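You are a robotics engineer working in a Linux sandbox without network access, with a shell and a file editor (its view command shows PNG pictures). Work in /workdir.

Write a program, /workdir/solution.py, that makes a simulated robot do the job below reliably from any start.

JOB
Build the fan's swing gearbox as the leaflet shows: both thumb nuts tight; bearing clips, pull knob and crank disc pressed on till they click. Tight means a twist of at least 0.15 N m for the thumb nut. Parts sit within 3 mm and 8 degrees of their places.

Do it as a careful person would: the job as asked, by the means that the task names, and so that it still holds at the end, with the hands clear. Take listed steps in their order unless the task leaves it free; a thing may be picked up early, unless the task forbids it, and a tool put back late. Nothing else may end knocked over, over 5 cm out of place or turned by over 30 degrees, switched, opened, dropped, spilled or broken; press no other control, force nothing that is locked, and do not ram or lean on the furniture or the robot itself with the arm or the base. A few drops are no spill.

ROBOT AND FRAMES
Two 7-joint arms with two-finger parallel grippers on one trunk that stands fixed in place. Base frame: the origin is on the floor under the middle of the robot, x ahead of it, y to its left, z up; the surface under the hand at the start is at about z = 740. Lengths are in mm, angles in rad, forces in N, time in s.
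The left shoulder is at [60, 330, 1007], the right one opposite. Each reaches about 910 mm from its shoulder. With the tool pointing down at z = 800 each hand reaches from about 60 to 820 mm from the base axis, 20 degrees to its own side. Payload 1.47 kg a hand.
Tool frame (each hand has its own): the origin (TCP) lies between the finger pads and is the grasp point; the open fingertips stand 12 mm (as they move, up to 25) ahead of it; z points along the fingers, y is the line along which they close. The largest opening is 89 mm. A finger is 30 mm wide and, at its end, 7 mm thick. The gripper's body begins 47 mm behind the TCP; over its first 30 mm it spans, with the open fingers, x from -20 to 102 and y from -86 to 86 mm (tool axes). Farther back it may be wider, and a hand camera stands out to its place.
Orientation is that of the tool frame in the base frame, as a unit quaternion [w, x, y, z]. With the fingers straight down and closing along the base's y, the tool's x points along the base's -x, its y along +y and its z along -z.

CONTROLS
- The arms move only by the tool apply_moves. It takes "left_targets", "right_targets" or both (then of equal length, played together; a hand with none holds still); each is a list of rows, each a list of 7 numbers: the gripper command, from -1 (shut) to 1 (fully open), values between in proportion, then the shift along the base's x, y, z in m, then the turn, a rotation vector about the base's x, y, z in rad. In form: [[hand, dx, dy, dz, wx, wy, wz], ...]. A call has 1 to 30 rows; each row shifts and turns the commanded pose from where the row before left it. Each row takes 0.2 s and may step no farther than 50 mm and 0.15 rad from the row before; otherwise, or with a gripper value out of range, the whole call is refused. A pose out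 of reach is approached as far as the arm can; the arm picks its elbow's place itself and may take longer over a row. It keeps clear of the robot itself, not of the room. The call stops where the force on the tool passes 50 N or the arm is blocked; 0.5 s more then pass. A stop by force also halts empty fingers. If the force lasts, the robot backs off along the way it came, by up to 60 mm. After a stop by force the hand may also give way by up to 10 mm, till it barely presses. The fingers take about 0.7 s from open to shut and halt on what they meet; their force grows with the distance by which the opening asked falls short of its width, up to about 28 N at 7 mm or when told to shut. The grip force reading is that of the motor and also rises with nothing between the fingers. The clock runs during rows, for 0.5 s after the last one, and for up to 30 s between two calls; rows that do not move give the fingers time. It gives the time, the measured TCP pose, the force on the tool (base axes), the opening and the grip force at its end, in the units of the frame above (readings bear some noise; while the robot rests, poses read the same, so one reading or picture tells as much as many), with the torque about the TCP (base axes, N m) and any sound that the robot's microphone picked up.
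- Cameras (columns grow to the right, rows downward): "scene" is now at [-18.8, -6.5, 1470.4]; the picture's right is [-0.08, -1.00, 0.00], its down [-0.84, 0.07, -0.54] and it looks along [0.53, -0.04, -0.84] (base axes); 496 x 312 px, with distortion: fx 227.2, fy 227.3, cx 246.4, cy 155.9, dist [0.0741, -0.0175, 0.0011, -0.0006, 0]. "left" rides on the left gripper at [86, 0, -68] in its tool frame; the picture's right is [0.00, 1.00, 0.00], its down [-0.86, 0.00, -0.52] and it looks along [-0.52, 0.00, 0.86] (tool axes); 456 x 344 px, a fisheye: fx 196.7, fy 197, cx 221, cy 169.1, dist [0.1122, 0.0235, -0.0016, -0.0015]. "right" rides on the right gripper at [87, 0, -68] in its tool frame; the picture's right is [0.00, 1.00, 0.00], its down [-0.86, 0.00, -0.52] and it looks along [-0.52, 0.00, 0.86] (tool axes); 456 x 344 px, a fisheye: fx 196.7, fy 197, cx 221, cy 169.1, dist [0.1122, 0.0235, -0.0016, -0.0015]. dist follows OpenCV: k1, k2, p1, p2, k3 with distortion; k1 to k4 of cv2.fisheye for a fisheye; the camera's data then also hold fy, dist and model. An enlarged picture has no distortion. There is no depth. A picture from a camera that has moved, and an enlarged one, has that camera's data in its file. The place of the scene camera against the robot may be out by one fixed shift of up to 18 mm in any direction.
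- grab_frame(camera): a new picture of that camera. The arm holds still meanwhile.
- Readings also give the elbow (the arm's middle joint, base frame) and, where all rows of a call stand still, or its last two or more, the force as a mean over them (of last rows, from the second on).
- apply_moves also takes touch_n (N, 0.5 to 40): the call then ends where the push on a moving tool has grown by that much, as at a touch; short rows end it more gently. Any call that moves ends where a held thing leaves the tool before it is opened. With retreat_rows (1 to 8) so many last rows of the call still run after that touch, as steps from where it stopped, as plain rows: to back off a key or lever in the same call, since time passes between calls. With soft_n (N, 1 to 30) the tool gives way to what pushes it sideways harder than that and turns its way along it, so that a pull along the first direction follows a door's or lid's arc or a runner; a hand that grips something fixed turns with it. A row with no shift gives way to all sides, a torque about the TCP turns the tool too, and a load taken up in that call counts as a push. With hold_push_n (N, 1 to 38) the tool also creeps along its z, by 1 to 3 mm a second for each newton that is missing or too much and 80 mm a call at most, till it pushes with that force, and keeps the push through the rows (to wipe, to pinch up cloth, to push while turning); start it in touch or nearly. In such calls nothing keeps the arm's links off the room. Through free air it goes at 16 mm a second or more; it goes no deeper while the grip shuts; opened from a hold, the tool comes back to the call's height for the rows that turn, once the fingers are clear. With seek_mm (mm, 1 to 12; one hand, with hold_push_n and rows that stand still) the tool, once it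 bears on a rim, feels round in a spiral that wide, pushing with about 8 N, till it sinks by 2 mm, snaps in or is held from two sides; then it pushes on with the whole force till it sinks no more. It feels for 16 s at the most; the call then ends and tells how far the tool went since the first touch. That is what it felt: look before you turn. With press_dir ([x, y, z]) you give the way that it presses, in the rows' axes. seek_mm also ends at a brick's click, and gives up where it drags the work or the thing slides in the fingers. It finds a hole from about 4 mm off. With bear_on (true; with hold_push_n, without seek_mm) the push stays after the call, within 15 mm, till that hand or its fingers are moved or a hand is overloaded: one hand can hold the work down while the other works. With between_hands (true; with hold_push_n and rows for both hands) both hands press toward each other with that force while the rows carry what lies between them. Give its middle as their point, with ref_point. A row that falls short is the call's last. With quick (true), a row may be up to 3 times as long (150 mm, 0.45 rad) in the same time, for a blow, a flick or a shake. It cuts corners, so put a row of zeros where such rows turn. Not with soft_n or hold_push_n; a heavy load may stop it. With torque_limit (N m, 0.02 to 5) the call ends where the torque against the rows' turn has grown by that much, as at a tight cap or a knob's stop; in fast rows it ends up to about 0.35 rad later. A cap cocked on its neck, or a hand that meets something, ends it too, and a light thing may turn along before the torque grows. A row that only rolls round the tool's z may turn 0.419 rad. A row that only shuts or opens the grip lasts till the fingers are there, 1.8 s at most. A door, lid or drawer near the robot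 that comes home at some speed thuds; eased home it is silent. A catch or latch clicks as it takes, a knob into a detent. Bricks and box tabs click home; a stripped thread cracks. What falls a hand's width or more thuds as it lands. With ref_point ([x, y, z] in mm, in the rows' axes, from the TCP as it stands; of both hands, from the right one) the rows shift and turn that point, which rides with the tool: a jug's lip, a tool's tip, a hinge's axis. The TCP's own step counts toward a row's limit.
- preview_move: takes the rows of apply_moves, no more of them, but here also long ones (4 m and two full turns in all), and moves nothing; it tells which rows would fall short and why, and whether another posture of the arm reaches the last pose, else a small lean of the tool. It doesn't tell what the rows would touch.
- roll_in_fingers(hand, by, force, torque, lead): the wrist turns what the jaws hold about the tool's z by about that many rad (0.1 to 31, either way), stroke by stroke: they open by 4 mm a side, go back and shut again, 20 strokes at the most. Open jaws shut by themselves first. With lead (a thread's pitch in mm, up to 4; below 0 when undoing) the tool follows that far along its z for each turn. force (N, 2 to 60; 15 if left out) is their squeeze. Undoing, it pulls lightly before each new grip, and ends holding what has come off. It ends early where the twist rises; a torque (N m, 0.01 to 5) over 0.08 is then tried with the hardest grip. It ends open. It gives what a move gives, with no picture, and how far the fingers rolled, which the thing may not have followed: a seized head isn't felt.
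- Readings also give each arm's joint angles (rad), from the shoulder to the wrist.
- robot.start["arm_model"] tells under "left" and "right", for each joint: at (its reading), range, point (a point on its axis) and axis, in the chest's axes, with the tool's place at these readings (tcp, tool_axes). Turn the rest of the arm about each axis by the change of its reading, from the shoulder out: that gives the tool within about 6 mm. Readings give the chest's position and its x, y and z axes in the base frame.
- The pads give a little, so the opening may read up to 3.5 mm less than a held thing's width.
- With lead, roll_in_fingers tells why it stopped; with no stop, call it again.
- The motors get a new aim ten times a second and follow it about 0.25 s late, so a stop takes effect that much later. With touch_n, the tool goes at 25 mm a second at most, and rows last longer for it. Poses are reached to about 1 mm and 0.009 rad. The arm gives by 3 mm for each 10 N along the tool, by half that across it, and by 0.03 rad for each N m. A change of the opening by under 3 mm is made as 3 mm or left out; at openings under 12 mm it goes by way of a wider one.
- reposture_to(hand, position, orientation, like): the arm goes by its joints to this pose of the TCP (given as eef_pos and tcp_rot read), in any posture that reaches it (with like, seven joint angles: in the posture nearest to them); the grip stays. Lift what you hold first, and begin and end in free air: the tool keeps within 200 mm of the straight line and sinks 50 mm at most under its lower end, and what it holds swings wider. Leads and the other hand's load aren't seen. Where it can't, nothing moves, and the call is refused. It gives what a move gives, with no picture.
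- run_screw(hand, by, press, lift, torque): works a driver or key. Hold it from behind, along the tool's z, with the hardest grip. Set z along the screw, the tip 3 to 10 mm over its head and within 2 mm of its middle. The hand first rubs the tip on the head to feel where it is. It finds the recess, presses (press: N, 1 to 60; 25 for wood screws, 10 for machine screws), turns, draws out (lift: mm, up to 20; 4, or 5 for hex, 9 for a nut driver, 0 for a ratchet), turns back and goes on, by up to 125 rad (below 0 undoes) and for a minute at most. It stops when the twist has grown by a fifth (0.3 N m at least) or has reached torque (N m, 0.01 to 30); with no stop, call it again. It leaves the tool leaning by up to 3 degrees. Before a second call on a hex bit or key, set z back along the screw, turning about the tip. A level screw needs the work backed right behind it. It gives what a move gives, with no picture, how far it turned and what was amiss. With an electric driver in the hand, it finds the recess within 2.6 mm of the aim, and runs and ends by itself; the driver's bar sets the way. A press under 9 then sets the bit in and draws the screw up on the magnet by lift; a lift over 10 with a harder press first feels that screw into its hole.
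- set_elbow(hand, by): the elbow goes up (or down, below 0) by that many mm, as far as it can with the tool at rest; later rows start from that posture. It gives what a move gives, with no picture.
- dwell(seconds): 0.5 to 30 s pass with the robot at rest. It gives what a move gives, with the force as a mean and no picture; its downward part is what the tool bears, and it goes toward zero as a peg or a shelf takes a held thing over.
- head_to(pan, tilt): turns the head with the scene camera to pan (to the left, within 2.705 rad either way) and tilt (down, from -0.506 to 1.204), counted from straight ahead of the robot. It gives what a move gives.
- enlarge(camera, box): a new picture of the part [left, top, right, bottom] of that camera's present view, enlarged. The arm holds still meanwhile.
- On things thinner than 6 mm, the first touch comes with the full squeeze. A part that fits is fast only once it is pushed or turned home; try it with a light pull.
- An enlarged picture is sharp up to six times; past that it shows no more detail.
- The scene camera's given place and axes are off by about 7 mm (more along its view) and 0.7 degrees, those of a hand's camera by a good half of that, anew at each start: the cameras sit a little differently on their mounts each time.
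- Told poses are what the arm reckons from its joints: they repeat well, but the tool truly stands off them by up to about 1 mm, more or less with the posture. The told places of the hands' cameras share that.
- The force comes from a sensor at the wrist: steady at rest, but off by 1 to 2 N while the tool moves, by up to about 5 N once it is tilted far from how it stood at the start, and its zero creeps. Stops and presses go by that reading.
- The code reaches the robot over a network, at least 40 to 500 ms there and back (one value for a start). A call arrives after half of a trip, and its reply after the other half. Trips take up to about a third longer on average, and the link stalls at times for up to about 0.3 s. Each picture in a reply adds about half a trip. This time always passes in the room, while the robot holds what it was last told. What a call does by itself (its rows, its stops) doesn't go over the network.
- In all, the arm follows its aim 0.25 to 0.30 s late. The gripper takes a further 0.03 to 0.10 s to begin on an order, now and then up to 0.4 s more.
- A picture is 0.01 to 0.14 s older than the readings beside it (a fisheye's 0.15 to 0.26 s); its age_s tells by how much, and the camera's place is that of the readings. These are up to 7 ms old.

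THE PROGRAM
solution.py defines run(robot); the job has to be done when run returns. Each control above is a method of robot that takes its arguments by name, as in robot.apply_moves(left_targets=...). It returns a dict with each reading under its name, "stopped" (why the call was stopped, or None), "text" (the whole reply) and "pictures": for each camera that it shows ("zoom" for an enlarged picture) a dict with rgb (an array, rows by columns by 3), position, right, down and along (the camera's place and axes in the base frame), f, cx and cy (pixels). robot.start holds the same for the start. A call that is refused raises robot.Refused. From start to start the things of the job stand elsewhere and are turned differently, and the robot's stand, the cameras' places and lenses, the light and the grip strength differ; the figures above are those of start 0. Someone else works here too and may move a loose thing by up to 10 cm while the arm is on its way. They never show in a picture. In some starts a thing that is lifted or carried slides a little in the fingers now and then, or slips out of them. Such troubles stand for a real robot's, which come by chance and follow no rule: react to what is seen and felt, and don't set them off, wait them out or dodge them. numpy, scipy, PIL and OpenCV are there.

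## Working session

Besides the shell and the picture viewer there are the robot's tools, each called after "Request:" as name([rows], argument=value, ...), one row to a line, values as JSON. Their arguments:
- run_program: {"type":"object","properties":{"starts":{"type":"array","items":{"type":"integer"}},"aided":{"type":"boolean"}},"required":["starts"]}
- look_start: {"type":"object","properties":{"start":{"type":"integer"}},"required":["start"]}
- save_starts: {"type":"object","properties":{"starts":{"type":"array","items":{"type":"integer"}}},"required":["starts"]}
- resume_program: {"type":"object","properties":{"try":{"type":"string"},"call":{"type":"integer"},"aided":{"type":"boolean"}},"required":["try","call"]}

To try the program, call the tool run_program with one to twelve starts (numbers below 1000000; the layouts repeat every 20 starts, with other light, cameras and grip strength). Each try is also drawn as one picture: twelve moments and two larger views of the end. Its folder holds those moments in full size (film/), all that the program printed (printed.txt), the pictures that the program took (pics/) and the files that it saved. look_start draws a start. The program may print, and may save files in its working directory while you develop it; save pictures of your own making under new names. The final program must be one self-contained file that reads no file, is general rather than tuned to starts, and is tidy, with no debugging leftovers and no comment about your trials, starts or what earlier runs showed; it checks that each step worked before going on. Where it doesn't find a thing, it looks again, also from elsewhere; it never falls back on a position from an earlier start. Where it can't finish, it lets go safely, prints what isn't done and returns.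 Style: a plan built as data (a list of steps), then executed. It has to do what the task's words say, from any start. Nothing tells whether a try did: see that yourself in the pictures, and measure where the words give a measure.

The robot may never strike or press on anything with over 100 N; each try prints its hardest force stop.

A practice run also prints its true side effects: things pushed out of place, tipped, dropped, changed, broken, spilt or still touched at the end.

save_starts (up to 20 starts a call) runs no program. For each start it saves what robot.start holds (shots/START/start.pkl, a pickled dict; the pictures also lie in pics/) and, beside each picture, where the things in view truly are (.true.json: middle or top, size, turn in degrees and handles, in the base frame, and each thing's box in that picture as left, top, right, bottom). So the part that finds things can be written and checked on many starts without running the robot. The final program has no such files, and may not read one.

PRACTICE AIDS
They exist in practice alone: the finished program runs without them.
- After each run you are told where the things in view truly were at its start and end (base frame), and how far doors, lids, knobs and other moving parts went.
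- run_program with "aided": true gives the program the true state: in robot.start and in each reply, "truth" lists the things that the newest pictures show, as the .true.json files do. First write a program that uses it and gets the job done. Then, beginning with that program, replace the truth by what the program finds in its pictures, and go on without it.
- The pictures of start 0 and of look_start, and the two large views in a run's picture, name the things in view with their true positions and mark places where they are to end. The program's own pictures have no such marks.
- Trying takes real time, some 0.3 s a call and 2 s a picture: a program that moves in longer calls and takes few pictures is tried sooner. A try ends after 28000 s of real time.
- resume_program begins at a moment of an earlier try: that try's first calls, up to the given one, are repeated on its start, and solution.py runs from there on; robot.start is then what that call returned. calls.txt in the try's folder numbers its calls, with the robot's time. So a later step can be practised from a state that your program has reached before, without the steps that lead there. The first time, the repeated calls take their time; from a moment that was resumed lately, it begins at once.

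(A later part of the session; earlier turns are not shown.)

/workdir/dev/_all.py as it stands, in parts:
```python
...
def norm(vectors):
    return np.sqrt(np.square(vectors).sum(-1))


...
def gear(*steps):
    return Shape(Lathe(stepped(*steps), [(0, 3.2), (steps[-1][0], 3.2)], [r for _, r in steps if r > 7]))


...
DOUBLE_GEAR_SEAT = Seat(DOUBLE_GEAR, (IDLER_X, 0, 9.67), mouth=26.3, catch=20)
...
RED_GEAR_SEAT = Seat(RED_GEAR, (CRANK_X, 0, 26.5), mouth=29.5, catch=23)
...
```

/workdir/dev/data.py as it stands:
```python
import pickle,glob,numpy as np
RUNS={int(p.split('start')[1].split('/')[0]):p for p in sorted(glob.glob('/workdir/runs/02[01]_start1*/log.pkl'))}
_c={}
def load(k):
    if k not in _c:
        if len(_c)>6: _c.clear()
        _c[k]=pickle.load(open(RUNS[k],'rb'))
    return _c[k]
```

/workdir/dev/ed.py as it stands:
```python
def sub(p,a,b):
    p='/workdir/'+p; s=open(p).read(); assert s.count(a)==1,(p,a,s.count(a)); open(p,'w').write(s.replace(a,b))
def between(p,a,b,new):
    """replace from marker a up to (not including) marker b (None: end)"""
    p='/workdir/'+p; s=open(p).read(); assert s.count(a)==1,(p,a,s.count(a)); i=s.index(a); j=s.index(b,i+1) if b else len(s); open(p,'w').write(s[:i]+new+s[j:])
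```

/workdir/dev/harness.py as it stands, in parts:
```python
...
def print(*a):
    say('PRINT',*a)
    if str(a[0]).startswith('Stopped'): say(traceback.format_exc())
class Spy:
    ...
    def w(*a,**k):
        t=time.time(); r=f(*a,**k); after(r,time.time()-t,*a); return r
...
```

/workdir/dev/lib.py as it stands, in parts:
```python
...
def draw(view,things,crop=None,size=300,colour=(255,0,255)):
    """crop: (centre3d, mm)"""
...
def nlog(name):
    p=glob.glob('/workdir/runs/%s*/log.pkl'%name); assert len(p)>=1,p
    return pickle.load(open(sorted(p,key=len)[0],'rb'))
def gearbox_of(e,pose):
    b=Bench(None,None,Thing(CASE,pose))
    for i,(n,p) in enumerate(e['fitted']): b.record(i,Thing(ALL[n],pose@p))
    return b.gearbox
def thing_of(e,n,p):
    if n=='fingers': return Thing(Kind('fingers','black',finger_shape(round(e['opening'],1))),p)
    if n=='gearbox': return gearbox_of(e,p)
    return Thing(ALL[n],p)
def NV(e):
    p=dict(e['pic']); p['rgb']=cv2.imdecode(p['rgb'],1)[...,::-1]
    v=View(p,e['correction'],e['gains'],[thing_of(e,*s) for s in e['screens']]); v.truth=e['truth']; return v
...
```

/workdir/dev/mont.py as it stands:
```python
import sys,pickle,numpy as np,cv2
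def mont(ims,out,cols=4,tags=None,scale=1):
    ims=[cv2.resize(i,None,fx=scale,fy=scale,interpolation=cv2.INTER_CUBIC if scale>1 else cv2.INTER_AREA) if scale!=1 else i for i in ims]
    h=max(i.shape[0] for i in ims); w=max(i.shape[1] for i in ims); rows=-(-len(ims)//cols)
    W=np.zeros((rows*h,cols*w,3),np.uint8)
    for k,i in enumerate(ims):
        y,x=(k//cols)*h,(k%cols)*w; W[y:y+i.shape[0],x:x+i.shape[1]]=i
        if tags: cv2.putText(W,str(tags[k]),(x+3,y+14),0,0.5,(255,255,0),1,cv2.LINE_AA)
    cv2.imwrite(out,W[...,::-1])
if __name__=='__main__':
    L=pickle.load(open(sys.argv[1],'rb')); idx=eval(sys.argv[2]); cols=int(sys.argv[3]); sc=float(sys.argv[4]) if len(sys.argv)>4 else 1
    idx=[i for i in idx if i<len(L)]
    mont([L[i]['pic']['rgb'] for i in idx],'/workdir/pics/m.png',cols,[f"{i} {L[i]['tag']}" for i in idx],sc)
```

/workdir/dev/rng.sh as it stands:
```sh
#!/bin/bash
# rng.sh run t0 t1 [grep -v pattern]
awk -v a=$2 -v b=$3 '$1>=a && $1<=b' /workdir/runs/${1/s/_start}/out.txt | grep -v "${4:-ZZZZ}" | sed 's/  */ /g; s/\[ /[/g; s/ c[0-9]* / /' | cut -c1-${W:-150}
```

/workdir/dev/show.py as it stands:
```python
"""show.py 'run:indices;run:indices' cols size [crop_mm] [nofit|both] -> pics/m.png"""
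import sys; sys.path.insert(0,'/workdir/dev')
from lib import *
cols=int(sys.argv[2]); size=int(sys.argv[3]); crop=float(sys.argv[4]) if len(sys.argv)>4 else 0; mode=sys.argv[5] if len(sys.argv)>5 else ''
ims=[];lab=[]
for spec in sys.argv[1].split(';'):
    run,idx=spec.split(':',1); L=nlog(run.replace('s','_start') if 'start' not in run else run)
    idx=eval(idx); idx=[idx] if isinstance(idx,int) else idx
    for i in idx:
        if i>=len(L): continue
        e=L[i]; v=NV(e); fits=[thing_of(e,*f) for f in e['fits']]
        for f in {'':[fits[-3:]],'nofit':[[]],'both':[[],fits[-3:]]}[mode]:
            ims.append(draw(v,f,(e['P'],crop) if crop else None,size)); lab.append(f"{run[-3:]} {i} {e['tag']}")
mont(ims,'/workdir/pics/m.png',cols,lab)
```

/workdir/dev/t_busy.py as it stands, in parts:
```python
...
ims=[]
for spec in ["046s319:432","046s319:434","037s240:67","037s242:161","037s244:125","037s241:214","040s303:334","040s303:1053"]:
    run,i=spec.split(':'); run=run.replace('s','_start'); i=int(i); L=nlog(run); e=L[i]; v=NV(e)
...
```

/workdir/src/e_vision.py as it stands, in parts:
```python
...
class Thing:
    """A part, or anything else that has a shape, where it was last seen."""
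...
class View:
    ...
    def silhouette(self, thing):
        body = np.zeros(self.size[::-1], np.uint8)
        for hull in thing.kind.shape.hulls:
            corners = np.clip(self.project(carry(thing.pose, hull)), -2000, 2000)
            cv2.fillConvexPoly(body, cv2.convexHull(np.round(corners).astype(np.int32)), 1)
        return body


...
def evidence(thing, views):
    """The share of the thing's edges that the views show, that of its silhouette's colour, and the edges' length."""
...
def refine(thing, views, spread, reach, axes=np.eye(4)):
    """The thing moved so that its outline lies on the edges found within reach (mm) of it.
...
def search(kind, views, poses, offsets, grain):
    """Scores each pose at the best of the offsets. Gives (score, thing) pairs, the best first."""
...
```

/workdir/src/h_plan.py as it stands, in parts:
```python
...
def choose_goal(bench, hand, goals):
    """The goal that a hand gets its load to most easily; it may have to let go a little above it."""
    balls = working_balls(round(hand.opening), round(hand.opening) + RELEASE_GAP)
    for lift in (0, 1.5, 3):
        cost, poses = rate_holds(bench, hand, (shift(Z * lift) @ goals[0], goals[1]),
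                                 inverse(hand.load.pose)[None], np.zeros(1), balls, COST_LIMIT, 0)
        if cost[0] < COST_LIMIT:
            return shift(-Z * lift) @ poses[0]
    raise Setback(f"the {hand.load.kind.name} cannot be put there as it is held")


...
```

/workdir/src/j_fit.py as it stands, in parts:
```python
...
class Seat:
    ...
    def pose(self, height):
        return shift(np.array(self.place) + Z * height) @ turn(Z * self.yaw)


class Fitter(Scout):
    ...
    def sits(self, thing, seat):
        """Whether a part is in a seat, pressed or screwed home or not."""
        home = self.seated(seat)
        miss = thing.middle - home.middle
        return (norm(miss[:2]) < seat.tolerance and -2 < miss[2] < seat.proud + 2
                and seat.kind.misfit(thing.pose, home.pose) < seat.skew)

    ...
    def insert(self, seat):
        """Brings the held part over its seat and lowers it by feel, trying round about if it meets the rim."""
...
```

```bash
cd /workdir && W=170 dev/rng.sh 047s325 1800 1860 'set_elbow\|then'; echo; W=230 dev/rng.sh 047s317 600 640 'track\|feel'; echo;  W=230 dev/rng.sh 047s315 2020 2110 'track\|feel'
```

```text
1828 v236 ROLL {'hand': 'right', 'by': 17.59291886010284, 'force': 20, 'lead': 1.0} ['fingers rolled: 17.593', 'strokes: 7'] [0.04, -0.09, -0.01] [429.9, -74.4, 819.1] ['
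1834 v238 track measure gearbox at [432.4 -1.9 775.8] lean 0 yaw -89.5 err ? ev [0.3 0.26 1867.78] moved [-1.88 -1.27 -0.13]
1834 v238 track measure gearbox at [432.3 -2.4 775.8] lean 0 yaw -89.4 err ? ev [0.27 0.26 2136.41] moved [-1.93 -1.13 -0.14]
1834 v238 PRINT Trying to tighten the second thumb nut: the gearbox is not where it was.
1840 v239 track review gearbox at [431.9 -2.7 776. ] lean 0 yaw -91.9 err ? ev [0.7 0.93 1944.16] moved [-2.35 -1.47 0. ]
1840 v239 track review pull knob at [499.9 -6. 758.4] lean 90 yaw -192.6 err [0.9 -1. 0.4] ev [0.55 0.78 216.4 ] moved [1.61 1.47 0. ]
1847 v241 locate thumb nut at [429.7 -73.8 795.6] lean 0 yaw -260.3 err [-0.3 0.2 -0.4] ev [0.66 0.75 201.52] merit 8.3 OK 8.9s
1856 v241 opening 32.3 asked 31 N 0.1

 600 v87 HEARD heard: snap
 600 v87 force [-7.3 6.4 26.1] tips [-45.9 19.8 26.5]
 602 v87 STEP put on the second bearing clip real 1248 cpu 188
 602 v87 grasp bearing clip none 0.1s
 602 v87 grasp bearing clip 5.57 left w19 o33 pitch 75 tip [0.4 0. 13.2] tool [397.8 207.4 776.8] yaw -19 tilt -15 6.0s
 616 v88 set_elbow left aim [398.1 207.4 842.4] yaw -19 tilt -15 is [397.5 207.6 842.4] yaw -19 tilt -15 [-1.96 0.43 2.19 2.79 -0.79 0.47 -2.55] q7 -2.67
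 616 v88 then [-2.51 0.3 2.81 2.83 -0.28 0.34 -2.92] [0. 0. -0.3]
 625 v88 reposture_to left aim [379.8 279.9 1059.7] yaw 49 tilt -0 is [379.8 279.9 1059.7] yaw 49 tilt -0 [-2.27 0.64 2.62 2.25 -0.3 1.46 -1.82] q7 -2.12
 625 v88 then [0.02 -0.53 0.1 2.26 0.05 1.41 2.04] [0.3 0.3 0.5]

2025 v217 WRING 0.25 0.2 0.58 tips [71.1 -0.7 44.3] 0.03 [0.06 0.1 0.12 0.12 0.05 0.13 0.25 0.13 0.27 0.18 0.14 0.13 0.28] after [-0.06 -0.08 0.03] []
2032 v219 MEASURE thumb nut True miss [-0. 0.2 0.3] ang 0.4 ev [0.77 0.67 299.82] err [-0.5 -0.2 0.2]
2032 v219 STEP put on the pull knob real 3764 cpu 271
2032 v219 grasp pull knob 17.96 left w21 o35 pitch 60 tip [2.9 0. 14.9] tool [297.7 -342. 782.5] yaw -3 tilt -30 0.6s
2032 v219 grasp pull knob 8.17 right w21 o35 pitch 67 tip [1. 0. 14.2] tool [300.6 -354.8 782.1] yaw -3 tilt -22 0.6s
2049 v220 set_elbow right aim [300.6 -359.2 848.4] yaw -3 tilt -22 is [300.6 -359. 847.5] yaw -4 tilt -15 [-0.32 -0.91 0.1 3.16 0.47 0.71 2.65] q7 -2.90
2049 v220 then [-0.32 -0.91 0.11 3.16 0.47 0.71 2.65] [0.2 0.2 0.1]
2051 v220 set_elbow right aim [300.6 -359.2 848.4] yaw -3 tilt -22 is [301. -358.7 847.7] yaw -3 tilt -15 [-0.35 -0.91 0.14 3.16 0.5 0.72 2.62] q7 -2.90
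2051 v220 then [-0.35 -0.91 0.14 3.16 0.5 0.72 2.62] [0. 0. 0.]
2053 v220 set_elbow right aim [300.6 -359.2 848.4] yaw -3 tilt -22 is [301. -358.7 847.7] yaw -3 tilt -15 [-0.35 -0.91 0.14 3.16 0.5 0.72 2.62] q7 -2.90
2053 v220 then [-0.35 -0.91 0.14 3.16 0.5 0.72 2.62] [0. 0. 0.]
2055 v220 set_elbow right aim [300.6 -359.2 848.4] yaw -3 tilt -22 is [301. -358.7 847.7] yaw -3 tilt -15 [-0.35 -0.91 0.14 3.16 0.5 0.72 2.62] q7 -2.90
2055 v220 then [-0.35 -0.91 0.14 3.16 0.5 0.72 2.62] [0. 0. 0.]
2064 v220 reposture_to right aim [380. -279.6 1059.8] yaw 57 tilt 0 is [380. -279.6 1059.8] yaw 57 tilt 0 [-0.23 -0.55 0.29 2.26 0.15 1.43 2.15] q7 2.32
2064 v220 then [0.03 -0.53 0.1 2.27 0.05 1.41 2.04] [0.2 0.2 0.2]
2069 v220 set_elbow right aim [300.6 -359.2 848.4] yaw -3 tilt -22 is [300.4 -359.9 848.6] yaw -4 tilt -15 [-0.36 -0.92 0.14 3.16 0.51 0.73 2.62] q7 -2.90
2069 v220 then [-0.36 -0.92 0.14 3.16 0.51 0.73 2.62] [0.2 0. 0.1]
2071 v220 set_elbow right aim [300.6 -359.2 848.4] yaw -3 tilt -22 is [300.6 -359.9 848.7] yaw -4 tilt -15 [-0.36 -0.92 0.14 3.16 0.51 0.73 2.62] q7 -2.90
2071 v220 then [-0.36 -0.92 0.14 3.16 0.51 0.73 2.62] [0. 0. 0.]
2074 v220 set_elbow right aim [300.6 -359.2 848.4] yaw -3 tilt -22 is [300.6 -359.9 848.7] yaw -4 tilt -15 [-0.36 -0.92 0.14 3.16 0.51 0.73 2.62] q7 -2.90
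2074 v220 then [-0.36 -0.92 0.14 3.16 0.51 0.73 2.62] [0. 0. 0.]
2076 v220 set_elbow right aim [300.6 -359.2 848.4] yaw -3 tilt -22 is [300.6 -359.9 848.7] yaw -4 tilt -15 [-0.36 -0.92 0.14 3.16 0.51 0.73 2.62] q7 -2.90
2076 v220 then [-0.36 -0.92 0.14 3.16 0.51 0.73 2.62] [0. 0. 0.]
2077 v220 PRINT Trying to put on the pull knob: the right hand does not get to its goal.
2082 v221 grasp pull knob 18.13 left w21 o35 pitch 60 tip [2.9 0. 14.9] tool [298. -340.2 782.5] yaw -3 tilt -30 0.3s
2082 v221 grasp pull knob 9.24 right w29 o43 pitch -90 tip [6. -0. 14.4] tool [310.5 -347.2 777.6] yaw 87 tilt 0 0.4s
2098 v223 opening 28.8 asked 21.9 N 27.5
2101 v224 load [-0. 0.2 -0. ] pitch -0.0 [0.54 0.53 147.02] err [-0.2 -0.1 0.6]
2101 v224 goal [431.9 -200.7 777.1] yaw -75 tilt 0 lean 90 0.0s
```

```bash
cd /workdir && python3 - <<'E'
import re,glob,numpy as np
np.set_printoptions(precision=1,suppress=True)
R={}
for f in sorted(glob.glob('runs/0[3-4]*_start*/out.txt')):
    if int(f[5:8])<36: continue
    for l in open(f):
        l=re.sub(r'\s+',' ',l)
        m=re.search(r'MEASURE (.*?) (True|False) miss \[(.*?)\] ang (\S+) ev \[(.*?)\] err \[(.*?)\]',l)
        if m:
            e=np.array(m[6].split(),float)
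            if abs(e).max()<6: R.setdefault(m[1],[]).append(np.r_[np.array(m[3].split(),float),e,float(m[4])])
for k,a in R.items():
    a=np.array(a); print(k,len(a),'miss xy',np.percentile(np.hypot(a[:,0],a[:,1]),[50,95,100]),'z',np.percentile(a[:,2],[0,5,50,95,100]),'err z',np.percentile(a[:,5],[0,5,50,95,100]),'ang',np.percentile(a[:,6],[50,95,100]))
E
python3 dev/show.py '047s324:170,171,173,174,177,181' 4 380 70 both
```

```text
steel worm 70 miss xy [0.7 1.1 1.1] z [-0.8 -0.3  0.4  0.8  1.2] err z [-1.7 -0.9  0.1  0.7  0.9] ang [1.4 2.3 2.4]
bearing clip 141 miss xy [0.3 0.5 0.9] z [-1.3  1.1  1.6  2.   2.4] err z [-2.4 -1.2 -0.3  0.5  1.6] ang [0.7 1.3 3.9]
short brass axle 70 miss xy [0.2 0.4 0.6] z [-1.1 -0.6 -0.2  0.4  0.7] err z [-1.1 -0.7 -0.1  0.5  1.2] ang [0.5 1.3 1.5]
long steel axle 136 miss xy [0.1 0.3 0.9] z [-2.7 -0.4 -0.1  0.3  0.7] err z [-4.8 -0.6  0.   0.7  1. ] ang [0.3 0.7 1.8]
white worm wheel 64 miss xy [0.6 1.  1.2] z [-1.1 -0.8 -0.3  0.4  0.8] err z [-1.1 -0.8 -0.   1.1  1.5] ang [2.6 3.4 3.8]
yellow double gear 64 miss xy [0.5 1.  1.3] z [0.3 0.5 0.9 1.6 2. ] err z [-0.3  0.1  0.6  1.3  1.7] ang [2.2 2.9 3. ]
gear spacer 64 miss xy [0.3 0.6 0.8] z [-0.6 -0.5  0.   0.5  0.7] err z [-1.2 -0.5  0.2  0.7  1.3] ang [0.7 2.  2.2]
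large red gear 65 miss xy [0.5 1.  1.4] z [0.  0.4 1.1 1.8 2.6] err z [-0.3 -0.1  0.8  1.5  2.5] ang [1.5 2.4 2.6]
clutch sleeve 62 miss xy [0.4 1.  1.4] z [-0.9 -0.5 -0.1  0.4  0.8] err z [-0.7 -0.4  0.1  0.6  1.6] ang [0.9 1.7 3. ]
gear cover 59 miss xy [0.1 0.3 0.8] z [-0.3 -0.   0.3  0.4  0.5] err z [-0.9 -0.6 -0.2  0.1  0.3] ang [0.2 0.4 0.9]
thumb nut 359 miss xy [0.4 0.9 2.1] z [-1.   0.2  1.1  6.9  7.6] err z [-1.  -0.2  0.6  1.2  2.2] ang [0.6 1.5 2.1]
pull knob 57 miss xy [0.4 0.8 0.9] z [0.6 0.9 1.4 1.9 2.3] err z [-1.2 -0.8  0.   0.7  1.4] ang [0.3 0.6 0.7]
crank disc 57 miss xy [0.3 0.7 1.1] z [0.4 0.6 1.1 1.5 1.9] err z [-0.7 -0.5  0.1  0.9  1.2] ang [1.6 2.3 3. ]
```

View /workdir/pics/m.png

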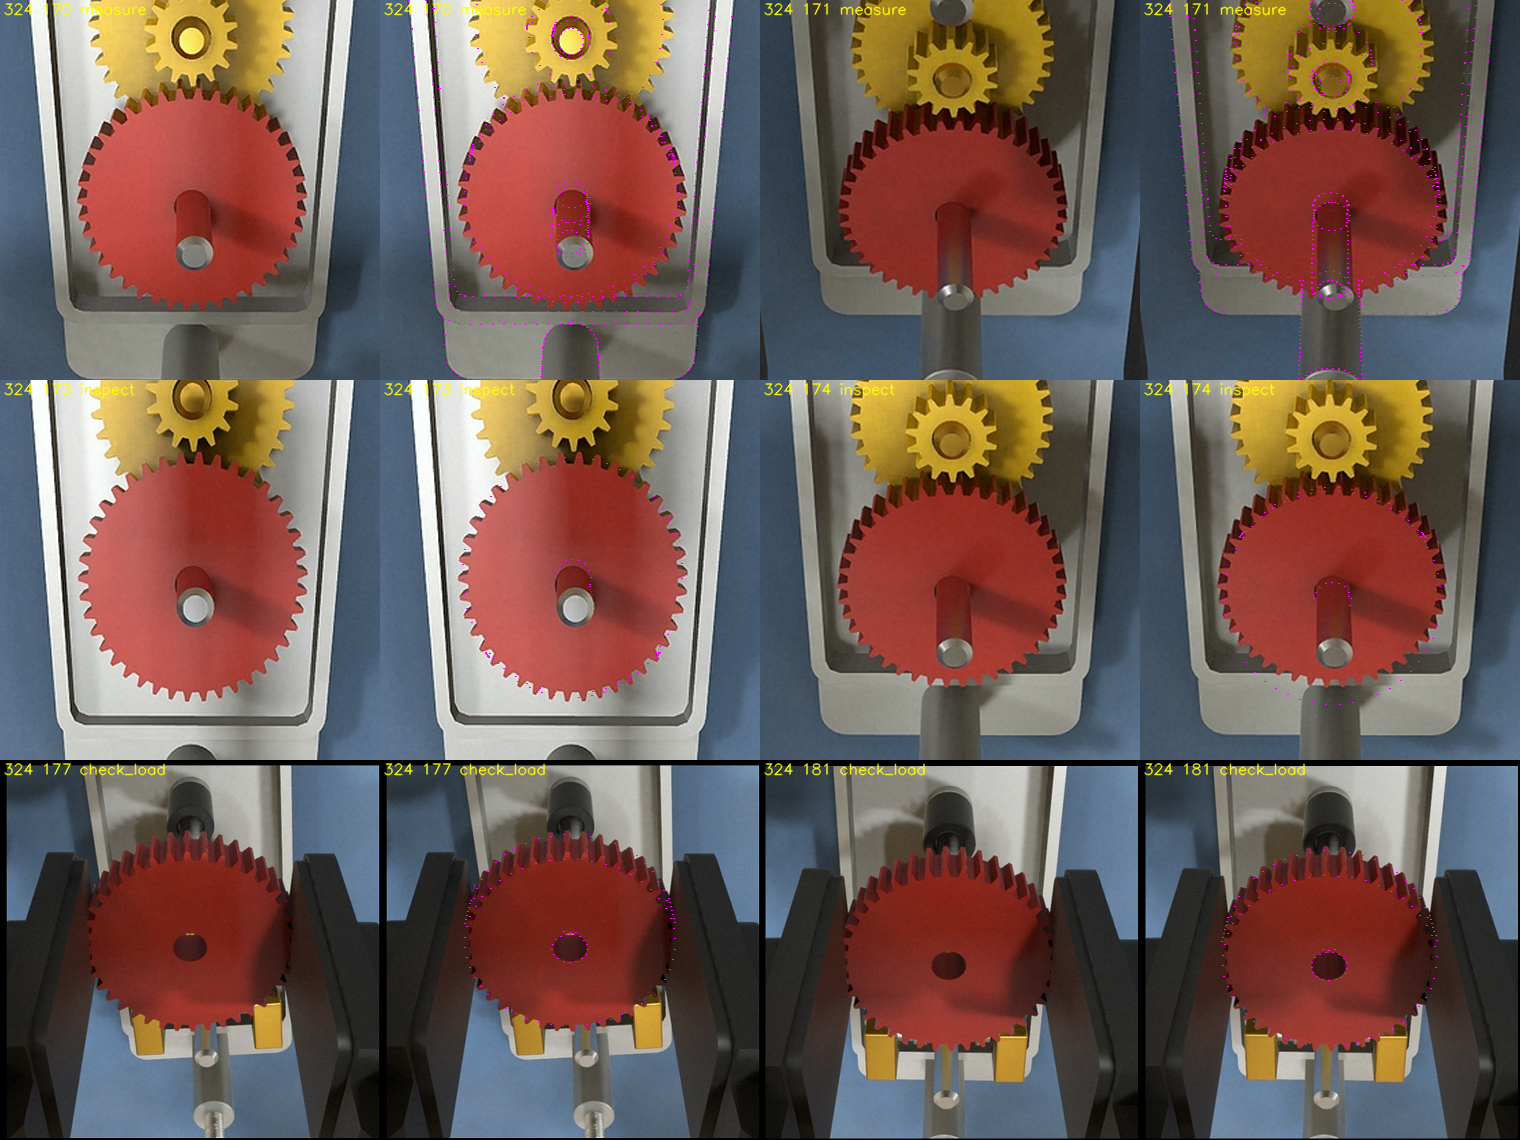

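```bash
cd /workdir/dev && cat > t_rad.py <<'E'
from lib import *
cases={'red':[], 'yellow':[]}
for p in sorted(glob.glob('/workdir/runs/04[67]_start*/out.txt')):
    run=p.split('/')[3]; L=None
    for l in open(p):
        m=re.search(r'v(\d+) +MEASURE (large red|yellow double)',l)
        if m:
            L=L or nlog(run); i=int(m[1]); e=L[i]
            g=[f for f in e['fits'] if f[0]=='gearbox'][0]; key='red' if 'red' in m[2] else 'yellow'
            e2=dict(e); e2['fitted']=[f for f in e['fitted'] if key not in f[0]]
            cases[key].append((L[i-1],e,gearbox_of(e2,g[1])))
from dataclasses import replace
for key,seat,mk,rs in (('red',RED_GEAR_SEAT,lambda r:gear((8,r)),(19.5,19.7,19.9,20.1)),('yellow',DOUBLE_GEAR_SEAT,lambda r:gear((8.8, 6.5), (15.8, r), (23.8, 7.2)),(16.6,16.8,17,17.2))):
    for r in rs:
        s=replace(seat,kind=replace(seat.kind,shape=mk(r))); out=[]
        for a,b,g in cases[key]:
            views=[NV(a),NV(b)]
            for v in views: v.screens.append(g)
            t=Thing(s.kind,g.pose@s.pose(0)); f=refine(t,views,[0.5,0.5,1,0.03,0.03,0.05],2)
            out.append(((f.middle-t.middle)[2],evidence(f,views)[0]))
        o=np.array(out); print(key,r,len(o),np.percentile(o[:,0],[0,50,100]),o[:,1].mean().round(3))
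E
python3 t_rad.py
```

```text
red 19.5 24 [0.05 1.21 2.62] 0.661
red 19.7 24 [0.25 1.28 2.61] 0.681
red 19.9 24 [0.19 1.07 2.47] 0.703
red 20.1 24 [0.01 0.79 2.16] 0.721
yellow 16.6 23 [0.27 0.92 2.08] 0.628
yellow 16.8 23 [0.3  0.9  2.13] 0.642
yellow 17 23 [0.28 1.   2.21] 0.648
yellow 17.2 23 [0.24 0.95 2.13] 0.664
```

```bash
cd /workdir && python3 - <<'E'
exec(open('/workdir/dev/ed.py').read())
sub('src/j_fit.py','''        miss = thing.middle - home.middle
        return (norm(miss[:2]) < seat.tolerance and -2 < miss[2] < seat.proud + 2
''','''        miss, slack = thing.middle - home.middle, seat.tolerance + 0.7
        return (norm(miss[:2]) < seat.tolerance and -slack < miss[2] < seat.proud + slack
''')
sub('src/h_plan.py','for lift in (0, 1.5, 3):','for lift in (0, 1.5, 3, 6, 10):')
E
cat dev/extra.py; grep -n "record(seat, seen)" -B3 -A8 src/j_fit.py | head -30
```

```text
def variant(robot): return int(re.findall(r'start(\d+)',os.getcwd())[-1])
ORDER=[WORM,CLIP,BRASS_AXLE,STEEL_AXLE,WHEEL,DOUBLE_GEAR,SPACER,RED_GEAR,SLEEVE,COVER,NUT,KNOB,CRANK]
DROP=[]
_ins=Fitter.insert
def insert(s,seat):
    if seat.kind in DROP:
        DROP.remove(seat.kind); hand=s.hand
        goal=choose_goal(s.bench,hand,s.seat_goals(seat)); a=RNG.uniform(0,6.28); r=RNG.uniform(4,26)
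        s.travel(s.raised(shift([r*np.cos(a),r*np.sin(a),0])@goal@inverse(hand.load.pose)))
        hand.slipped,hand.load=hand.load,None
        hand.open_to(hand.opening+12)
        raise Setback('TEST DROP')
    return _ins(s,seat)
Fitter.insert=insert
def setup(robot):
    global RNG
    n=variant(robot); say('VARIANT',n); RNG=np.random.default_rng(n)
    k=n-240
    DROP[:]=ORDER[k:]
223-        coloured = seat.kind.colour not in ("grey", "white", "black")
224-        if not self.sits(seen, seat) or edges < 0.3 or (coloured and colour < 0.3):
225-            raise Setback(f"the {seat.kind.name} is not in its seat")
226:        bench.record(seat, seen)
227-
228-    def height_in(self, seat):
229-        """How far a fitted part was last seen to be over its final place."""
230-        return self.bench.fitted[seat].pose[2, 3] - seat.place[2]
231-
232-    def reach_over(self, seat, tips, opening):
233-        """Brings the fingertips, pointing down, to a height over a seat."""
234-        bench, balls = self.bench, hand_balls(opening)
```

```bash
cd /workdir && for r in runs/037_start*; do echo "$r drops $(grep -c 'TEST DROP' $r/out.txt): $(grep 'PRINT' $r/out.txt | tail -2 | tr -s ' ' | cut -d' ' -f5- | cut -c1-110 | tr '\n' '|')"; done; cat dev/slips.py | head -30; python3 dev/slips.py | tail -50
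```

```text
runs/037_start240 drops 1: PRINT Trying to lay the worm in its bearings: TEST DROP.|Stopped: <lambda>() takes 3 positional arguments but 4 were given. Not done: lay the worm in its bearings; put|
runs/037_start241 drops 3: Trying to put in the first steel axle: TEST DROP.|Stopped: <lambda>() takes 3 positional arguments but 4 were given. Not done: put in the second steel axle; put|
runs/037_start242 drops 3: Trying to put on the worm wheel: the white worm wheel is not where it was.|Stopped: <lambda>() takes 3 positional arguments but 4 were given. Not done: put on the worm wheel; put on the|
runs/037_start243 drops 2: Trying to put on the worm wheel: the white worm wheel is not where it was.|Stopped: <lambda>() takes 3 positional arguments but 4 were given. Not done: put on the worm wheel; put on the|
runs/037_start244 drops 9: Trying to put on the pull knob: TEST DROP.|Trying to put on the crank disc: TEST DROP.|
runs/037_start245 drops 6: Trying to put on the pull knob: TEST DROP.|Stopped: <lambda>() takes 3 positional arguments but 4 were given. Not done: put on the pull knob; press the p|
runs/037_start246 drops 6: Trying to put on the pull knob: TEST DROP.|Stopped: <lambda>() takes 3 positional arguments but 4 were given. Not done: put on the pull knob; press the p|
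runs/037_start247 drops 2: Trying to put on the clutch sleeve: there is no way to grip the clutch sleeve.|Stopped: 8 attempts to put on the clutch sleeve failed. Not done: put on the clutch sleeve; put on the cover; |
runs/037_start248 drops 1: Trying to put on the clutch sleeve: there is no way to grip the clutch sleeve.|Stopped: 8 attempts to put on the clutch sleeve failed. Not done: put on the clutch sleeve; put on the cover; |
runs/037_start249 drops 1: Trying to put on the cover: the gear cover is not where it was.|Stopped: 8 attempts to put on the cover failed. Not done: put on the cover; put on the first thumb nut; tighte|
runs/037_start250 drops 2: Trying to put on the pull knob: TEST DROP.|Stopped: <lambda>() takes 3 positional arguments but 4 were given. Not done: put on the pull knob; press the p|
runs/037_start251 drops 0: Trying to stand clear: something is in the way of the hand.|Trying to stand clear: something is in the way of the hand.|
import sys; sys.path.insert(0,'/workdir/dev')
from lib import *
n=0
for d in sorted(sum([glob.glob('/workdir/runs/%s_start*'%r) for r in sys.argv[1:]],[])):
    rows=[l for l in open(d+'/out.txt') if 'PRINT' in l and 'slipped' in l]; n+=1
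    if not rows: continue
    L=nlog(d.split('/')[-1])
    for l in rows:
        i=int(l.split()[2][1:]); name=re.search(r': the (.*) slipped',l)[1]
        case=[p for e in L[:i+1] for k,p in e['fits'] if k in('gearbox','gear case')][-1]
        old=[t['centre'] for e in L[max(i-3,0):i+1] for t in e['truth'] if name in t['name']]+[carry(case@p,ALL[k].shape.middle) for k,p in L[i]['fitted']]
        new=[t for e in L[i+1:i+4] for t in e['truth'] if name in t['name'] and all(norm(np.subtract(t['centre'],o))>3 for o in old)]
        if new:
            q=carry(inverse(case),new[0]['centre']); print(d[-3:],name,q.round(0),new[0].get('tilt'),'CASE' if abs(q[0])<85 and abs(q[1])<35 else '',end=' | ')
        else: print(d[-3:],name,'?',end=' | ')
print(n)
0
```

```bash
cd /workdir && for s in 245 246 250; do t=$(grep "pull knob: TEST DROP" runs/037_start$s/out.txt | head -1 | awk '{print $1}'); W=170 dev/rng.sh 037s$s $t $((t+40)) 'set_elbow\|then\|review' | head -5; done; t=$(grep "TEST DROP" runs/037_start249/out.txt | head -1 | awk '{print $1}'); W=170 dev/rng.sh 037s249 $t $((t+90)) 'set_elbow\|then\|review' | head -12; for s in 247 248; do grep "locate clutch" runs/037_start$s/out.txt | tail -1 | tr -s ' '; done;  for s in 242 243; do grep "glance white" runs/037_start$s/out.txt | tail -2 | tr -s ' '; done
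```

```text
2720 v323 PRINT Trying to put on the pull knob: TEST DROP.
3283 v338 PRINT Trying to put on the pull knob: TEST DROP.
1951 v234 PRINT Trying to put on the pull knob: TEST DROP.
1372 v185 PRINT Trying to put on the cover: TEST DROP.
1386 v188 locate gear cover at [696.3 -66.2 767.6] lean 9 yaw 75.7 err [-1.7 -1.2 6.6] ev [0.53 0.69 1758.43] merit 16.7 no 7.0s
1396 v190 locate gear cover at [697.8 -65.7 761.4] lean 180 yaw 75.9 err [-0.2 -0.7 0.4] ev [0.88 0.91 2783.47] merit 46.7 OK 12.2s
1396 v190 grasp gear cover none 0.0s
1396 v190 grasp gear cover 15.54 right w59 o73 pitch 180 tip [0. 0. 22.3] tool [697.8 -65.7 773.3] yaw 76 tilt 0 0.4s
1403 v190 opening 71.3 asked 73 N 0.0
1409 v191 track glance gear cover at [698. -65.7 761.4] lean 180 yaw 75.9 err [0. -0.7 0.4] ev [0.91 0.97 863.68] moved [0.18 -0.07 0. ]
1414 v191 feel free tips [13.6 109.9 31.4] miss [-0. 0.8 0.7] F [-0.7 -0.3 -0.5]
1414 v192 track glance gear cover at [697.9 -65.7 761.4] lean 180 yaw 75.9 err [-0.1 -0.7 0.4] ev [0.86 0.9 866.89] moved [-0.15 0.07 0. ]
1417 v192 feel free tips [13.4 110. 8.1] miss [0.2 1. 0.8] F [-0.7 -0.2 -0.3]
1419 v192 opening 59.0 asked 52 N 21.6
1422 v193 load [0. 0.1 0. ] pitch 0.0 [0.8 0.83 520.59] err [0.5 -0.2 -0.3]
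1835 c672 v193 locate clutch sleeve at [601. 55.3 755.9] lean 90 yaw 33.7 err [ 0. -0.7 0.9] ev [ 0.6 0.78 163.62] merit 7.2 OK 1.4s
1350 c643 v185 locate clutch sleeve at [417.3 15.1 762.3] lean 90 yaw 5.1 err [0.3 1.1 1.3] ev [ 0.72 0.87 148.85] merit 8.0 OK 3.1s
1029 c530 v157 track glance white worm wheel at [410.3 -7.8 756.5] lean 0 yaw -10.8 err [ 0.3 -0.8 0.5] ev [ 0.5 0.56 267.37] moved [ 0.31 -0.51 0. ]
1358 c677 v210 track glance white worm wheel at [527.3 -40.6 769.3] lean 90 yaw 69.7 err [ 1.3 -0.6 0.3] ev [ 0.47 -0.01 206.77] moved [ 0.77 -0.05 0. ]
1273 c640 v199 track glance white worm wheel at [600.1 29.3 771.2] lean 84 yaw 71.0 err [1.1 0.3 0.2] ev [ 0.6 0.23 210.3 ] moved [0.45 0.09 0. ]
1279 c645 v200 track glance white worm wheel at [600.2 29. 771.2] lean 84 yaw 70.0 err [1.2 0. 0.2] ev [ 0.37 0.26 231.15] moved [ 0.08 -0.27 0. ]
```

```bash
cd /workdir && python3 dev/show.py '037s245:324,326;037s246:339,341;037s250:235,237;037s247:192,193;037s248:184,185' 5 320 0 nofit; for s in 245 246 250; do python3 - <<E
import sys; sys.path.insert(0,'/workdir/dev')
from lib import *
L=nlog('037_start$s'); T=[(i,t['centre'],t.get('tilt')) for i,e in enumerate(L) for t in e['truth'] if 'knob' in t['name']]
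print(T[-1],len(L))
E
done; grep "PRINT" runs/037_start249/out.txt | tr -s ' ' | cut -c1-140
```

```text
(379, [436.0, 1.0, 798.0], 77) 380
(414, [597.0, 74.0, 803.0], 0) 415
(302, [540.0, 44.0, 798.0], 77) 303
1372 c638 v185 PRINT Trying to put on the cover: TEST DROP.
1578 c733 v209 PRINT Trying to put on the cover: the gear cover is not where it was.
1914 c899 v250 PRINT Trying to put on the cover: the gear cover does not come to lie so that it can be fitted.
2217 c1054 v287 PRINT Trying to put on the cover: the gear cover does not come to lie so that it can be fitted.
2236 c1063 v290 PRINT Trying to put on the cover: the gear cover is not where it was.
2308 c1098 v300 PRINT Trying to put on the cover: the gear cover is not where it was.
2627 c1268 v339 PRINT Trying to put on the cover: the gear cover does not come to lie so that it can be fitted.
2708 c1306 v348 PRINT Trying to put on the cover: the gear cover is not where it was.
2708 c1306 v348 PRINT Stopped: 8 attempts to put on the cover failed. Not done: put on the cover; put on the first thumb nut; tighten the fi
```

View /workdir/pics/m.png

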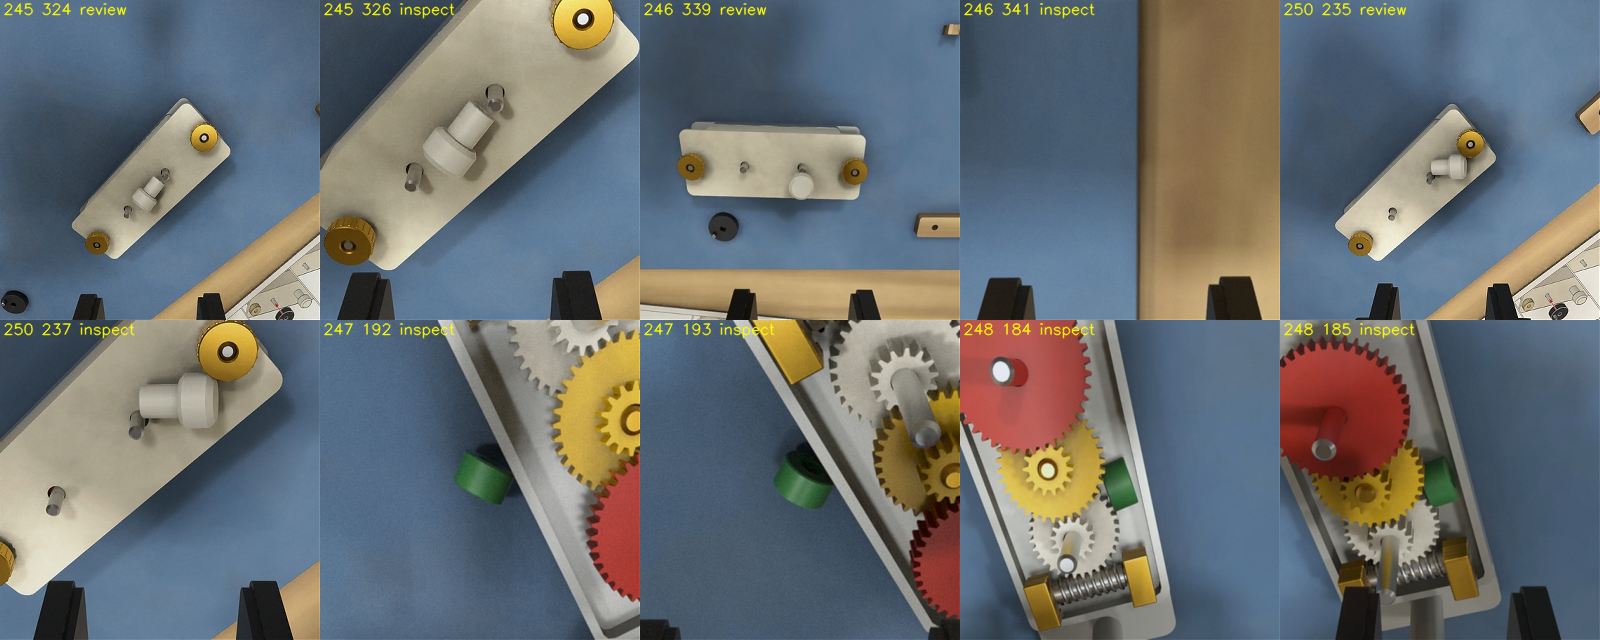

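```bash
cd /workdir/dev && python3 slips.py 030 031 032 039 040 046 047; python3 t_insp.py 037s245:326:knob 037s250:237:knob; python3 - <<E
from lib import *
L=nlog('037_start246'); print([(i,e['tag'],e['P'].round(),e['size']) for i,e in enumerate(L) if i>338 and norm(e['P'][:2]-[597,74])<35])
E
```

```text
184 thumb nut [20. 59. 11.] 90  | 188 bearing clip [-132.  -40.    4.] 90  | 188 gear cover [295. -88.  13.] 0  | 188 thumb nut [-113.   52.    6.] 180  | 191 white worm wheel [-321. -134.    8.] 0  | 191 gear spacer [-117.  -95.    8.] 0  | 197 bearing clip ? | 197 bearing clip ? | 204 steel worm [-97. 165.   6.] 58  | 277 thumb nut [-68.  48.   6.] 180  | 277 thumb nut [-227. -104.    6.] 180  | 279 yellow double gear [ -88. -159.   13.] 41  | 292 yellow double gear [-240.  -87.   12.] 180  | 300 bearing clip [-381.   20.    6.] 180  | 303 long steel axle [-102.   38.   27.] 0  | 304 short brass axle [14. -3.  9.] 90 CASE | 304 short brass axle [ 18. -62.   3.] 90  | 304 long steel axle [-179.  -68.    3.] 90  | 306 yellow double gear [-265.  -84.   12.] 0  | 311 pull knob [140. -92.   9.] 77  | 303 crank disc [ 103. -165.    9.] 0  | 304 bearing clip [-139. -239.   -5.] 90  | 304 pull knob [ 76. 147.   6.] 51  | 316 bearing clip ? | 316 bearing clip [-238.  -85.    6.] 180  | 316 yellow double gear [-99. -64.  13.] 41  | 317 yellow double gear [ 31. -73.  12.] 0  | 317 gear cover [  -4. -107.   13.] 0  | 318 thumb nut [ 217. -140.    6.] 180  | 319 steel worm [ 15. -13.  19.] 17 CASE | 332 thumb nut ? | 333 long steel axle [-199.   22.    3.] 90  | 324 steel worm ? | 325 long steel axle [-155.   77.   15.] 90  | 325 gear spacer [-24.  64.   8.] 0  | 326 thumb nut [335. -47.   6.] 180  | 328 crank disc [-25. -91.   9.] 0  | 68
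037s245:326:knob None
037s250:237:knob None
[(339, 'review', array([596.,  74., 748.]), 300), (342, 'inspect', array([596.,  74., 844.]), 106), (343, 'inspect', array([596.,  74., 844.]), 106), (344, 'review', array([596.,  74., 748.]), 300), (376, 'inspect', array([588., 103., 768.]), 114), (377, 'inspect', array([588., 103., 768.]), 114), (378, 'inspect', array([587.,  67., 768.]), 114), (379, 'inspect', array([587.,  67., 768.]), 114), (391, 'survey', array([580.,  86., 748.]), 300)]Traceback (most recent call last):
  File "/workdir/dev/t_insp.py", line 17, in <module>
    mont(ims,'/workdir/pics/m.png',6,lab)
    ~~~~^^^^^^^^^^^^^^^^^^^^^^^^^^^^^^^^^
  File "/workdir/dev/mont.py", line 4, in mont
    h=max(i.shape[0] for i in ims); w=max(i.shape[1] for i in ims); rows=-(-len(ims)//cols)
ValueError: max() iterable argument is empty
```

```bash
cd /workdir/dev && cat > t_warm.py <<'E'
from lib import *
ims=[]
for spec in ["037s245:326","037s250:237","037s246:379","037s246:343","037s242:161","037s244:125","040s303:334","046s319:434"]:
    run,i=spec.split(':'); run=run.replace('s','_start'); i=int(i); L=nlog(run); e=L[i]; v=NV(e)
    g=[thing_of(x,*s) for x in L[:i+1] for s in x['screens']+x['fits'] if s[0] in('gearbox','gear case')][-1]
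    r,_,b=np.moveaxis(np.log(cv2.GaussianBlur(v.rgb,(0,0),1.5)+6),-1,0); w=r-b; s=v.silhouette(g)>0
    m=np.median(w[s]); print(spec,m)
    ims.append(draw(v,[],None,330)); u=NV(e); u.rgb=np.dstack([(128+(m-w)*1000)*s]*3); ims.append(draw(u,[],None,330))
mont(ims,'/workdir/pics/m.png',4)
E
python3 t_warm.py
```

```text
037s245:326 0.2030983
037s250:237 0.17254162
037s246:379 0.17369461
037s246:343 0.15421915
037s242:161 0.04323435
037s244:125 0.08154106
040s303:334 0.06815362
046s319:434 0.019863367
```

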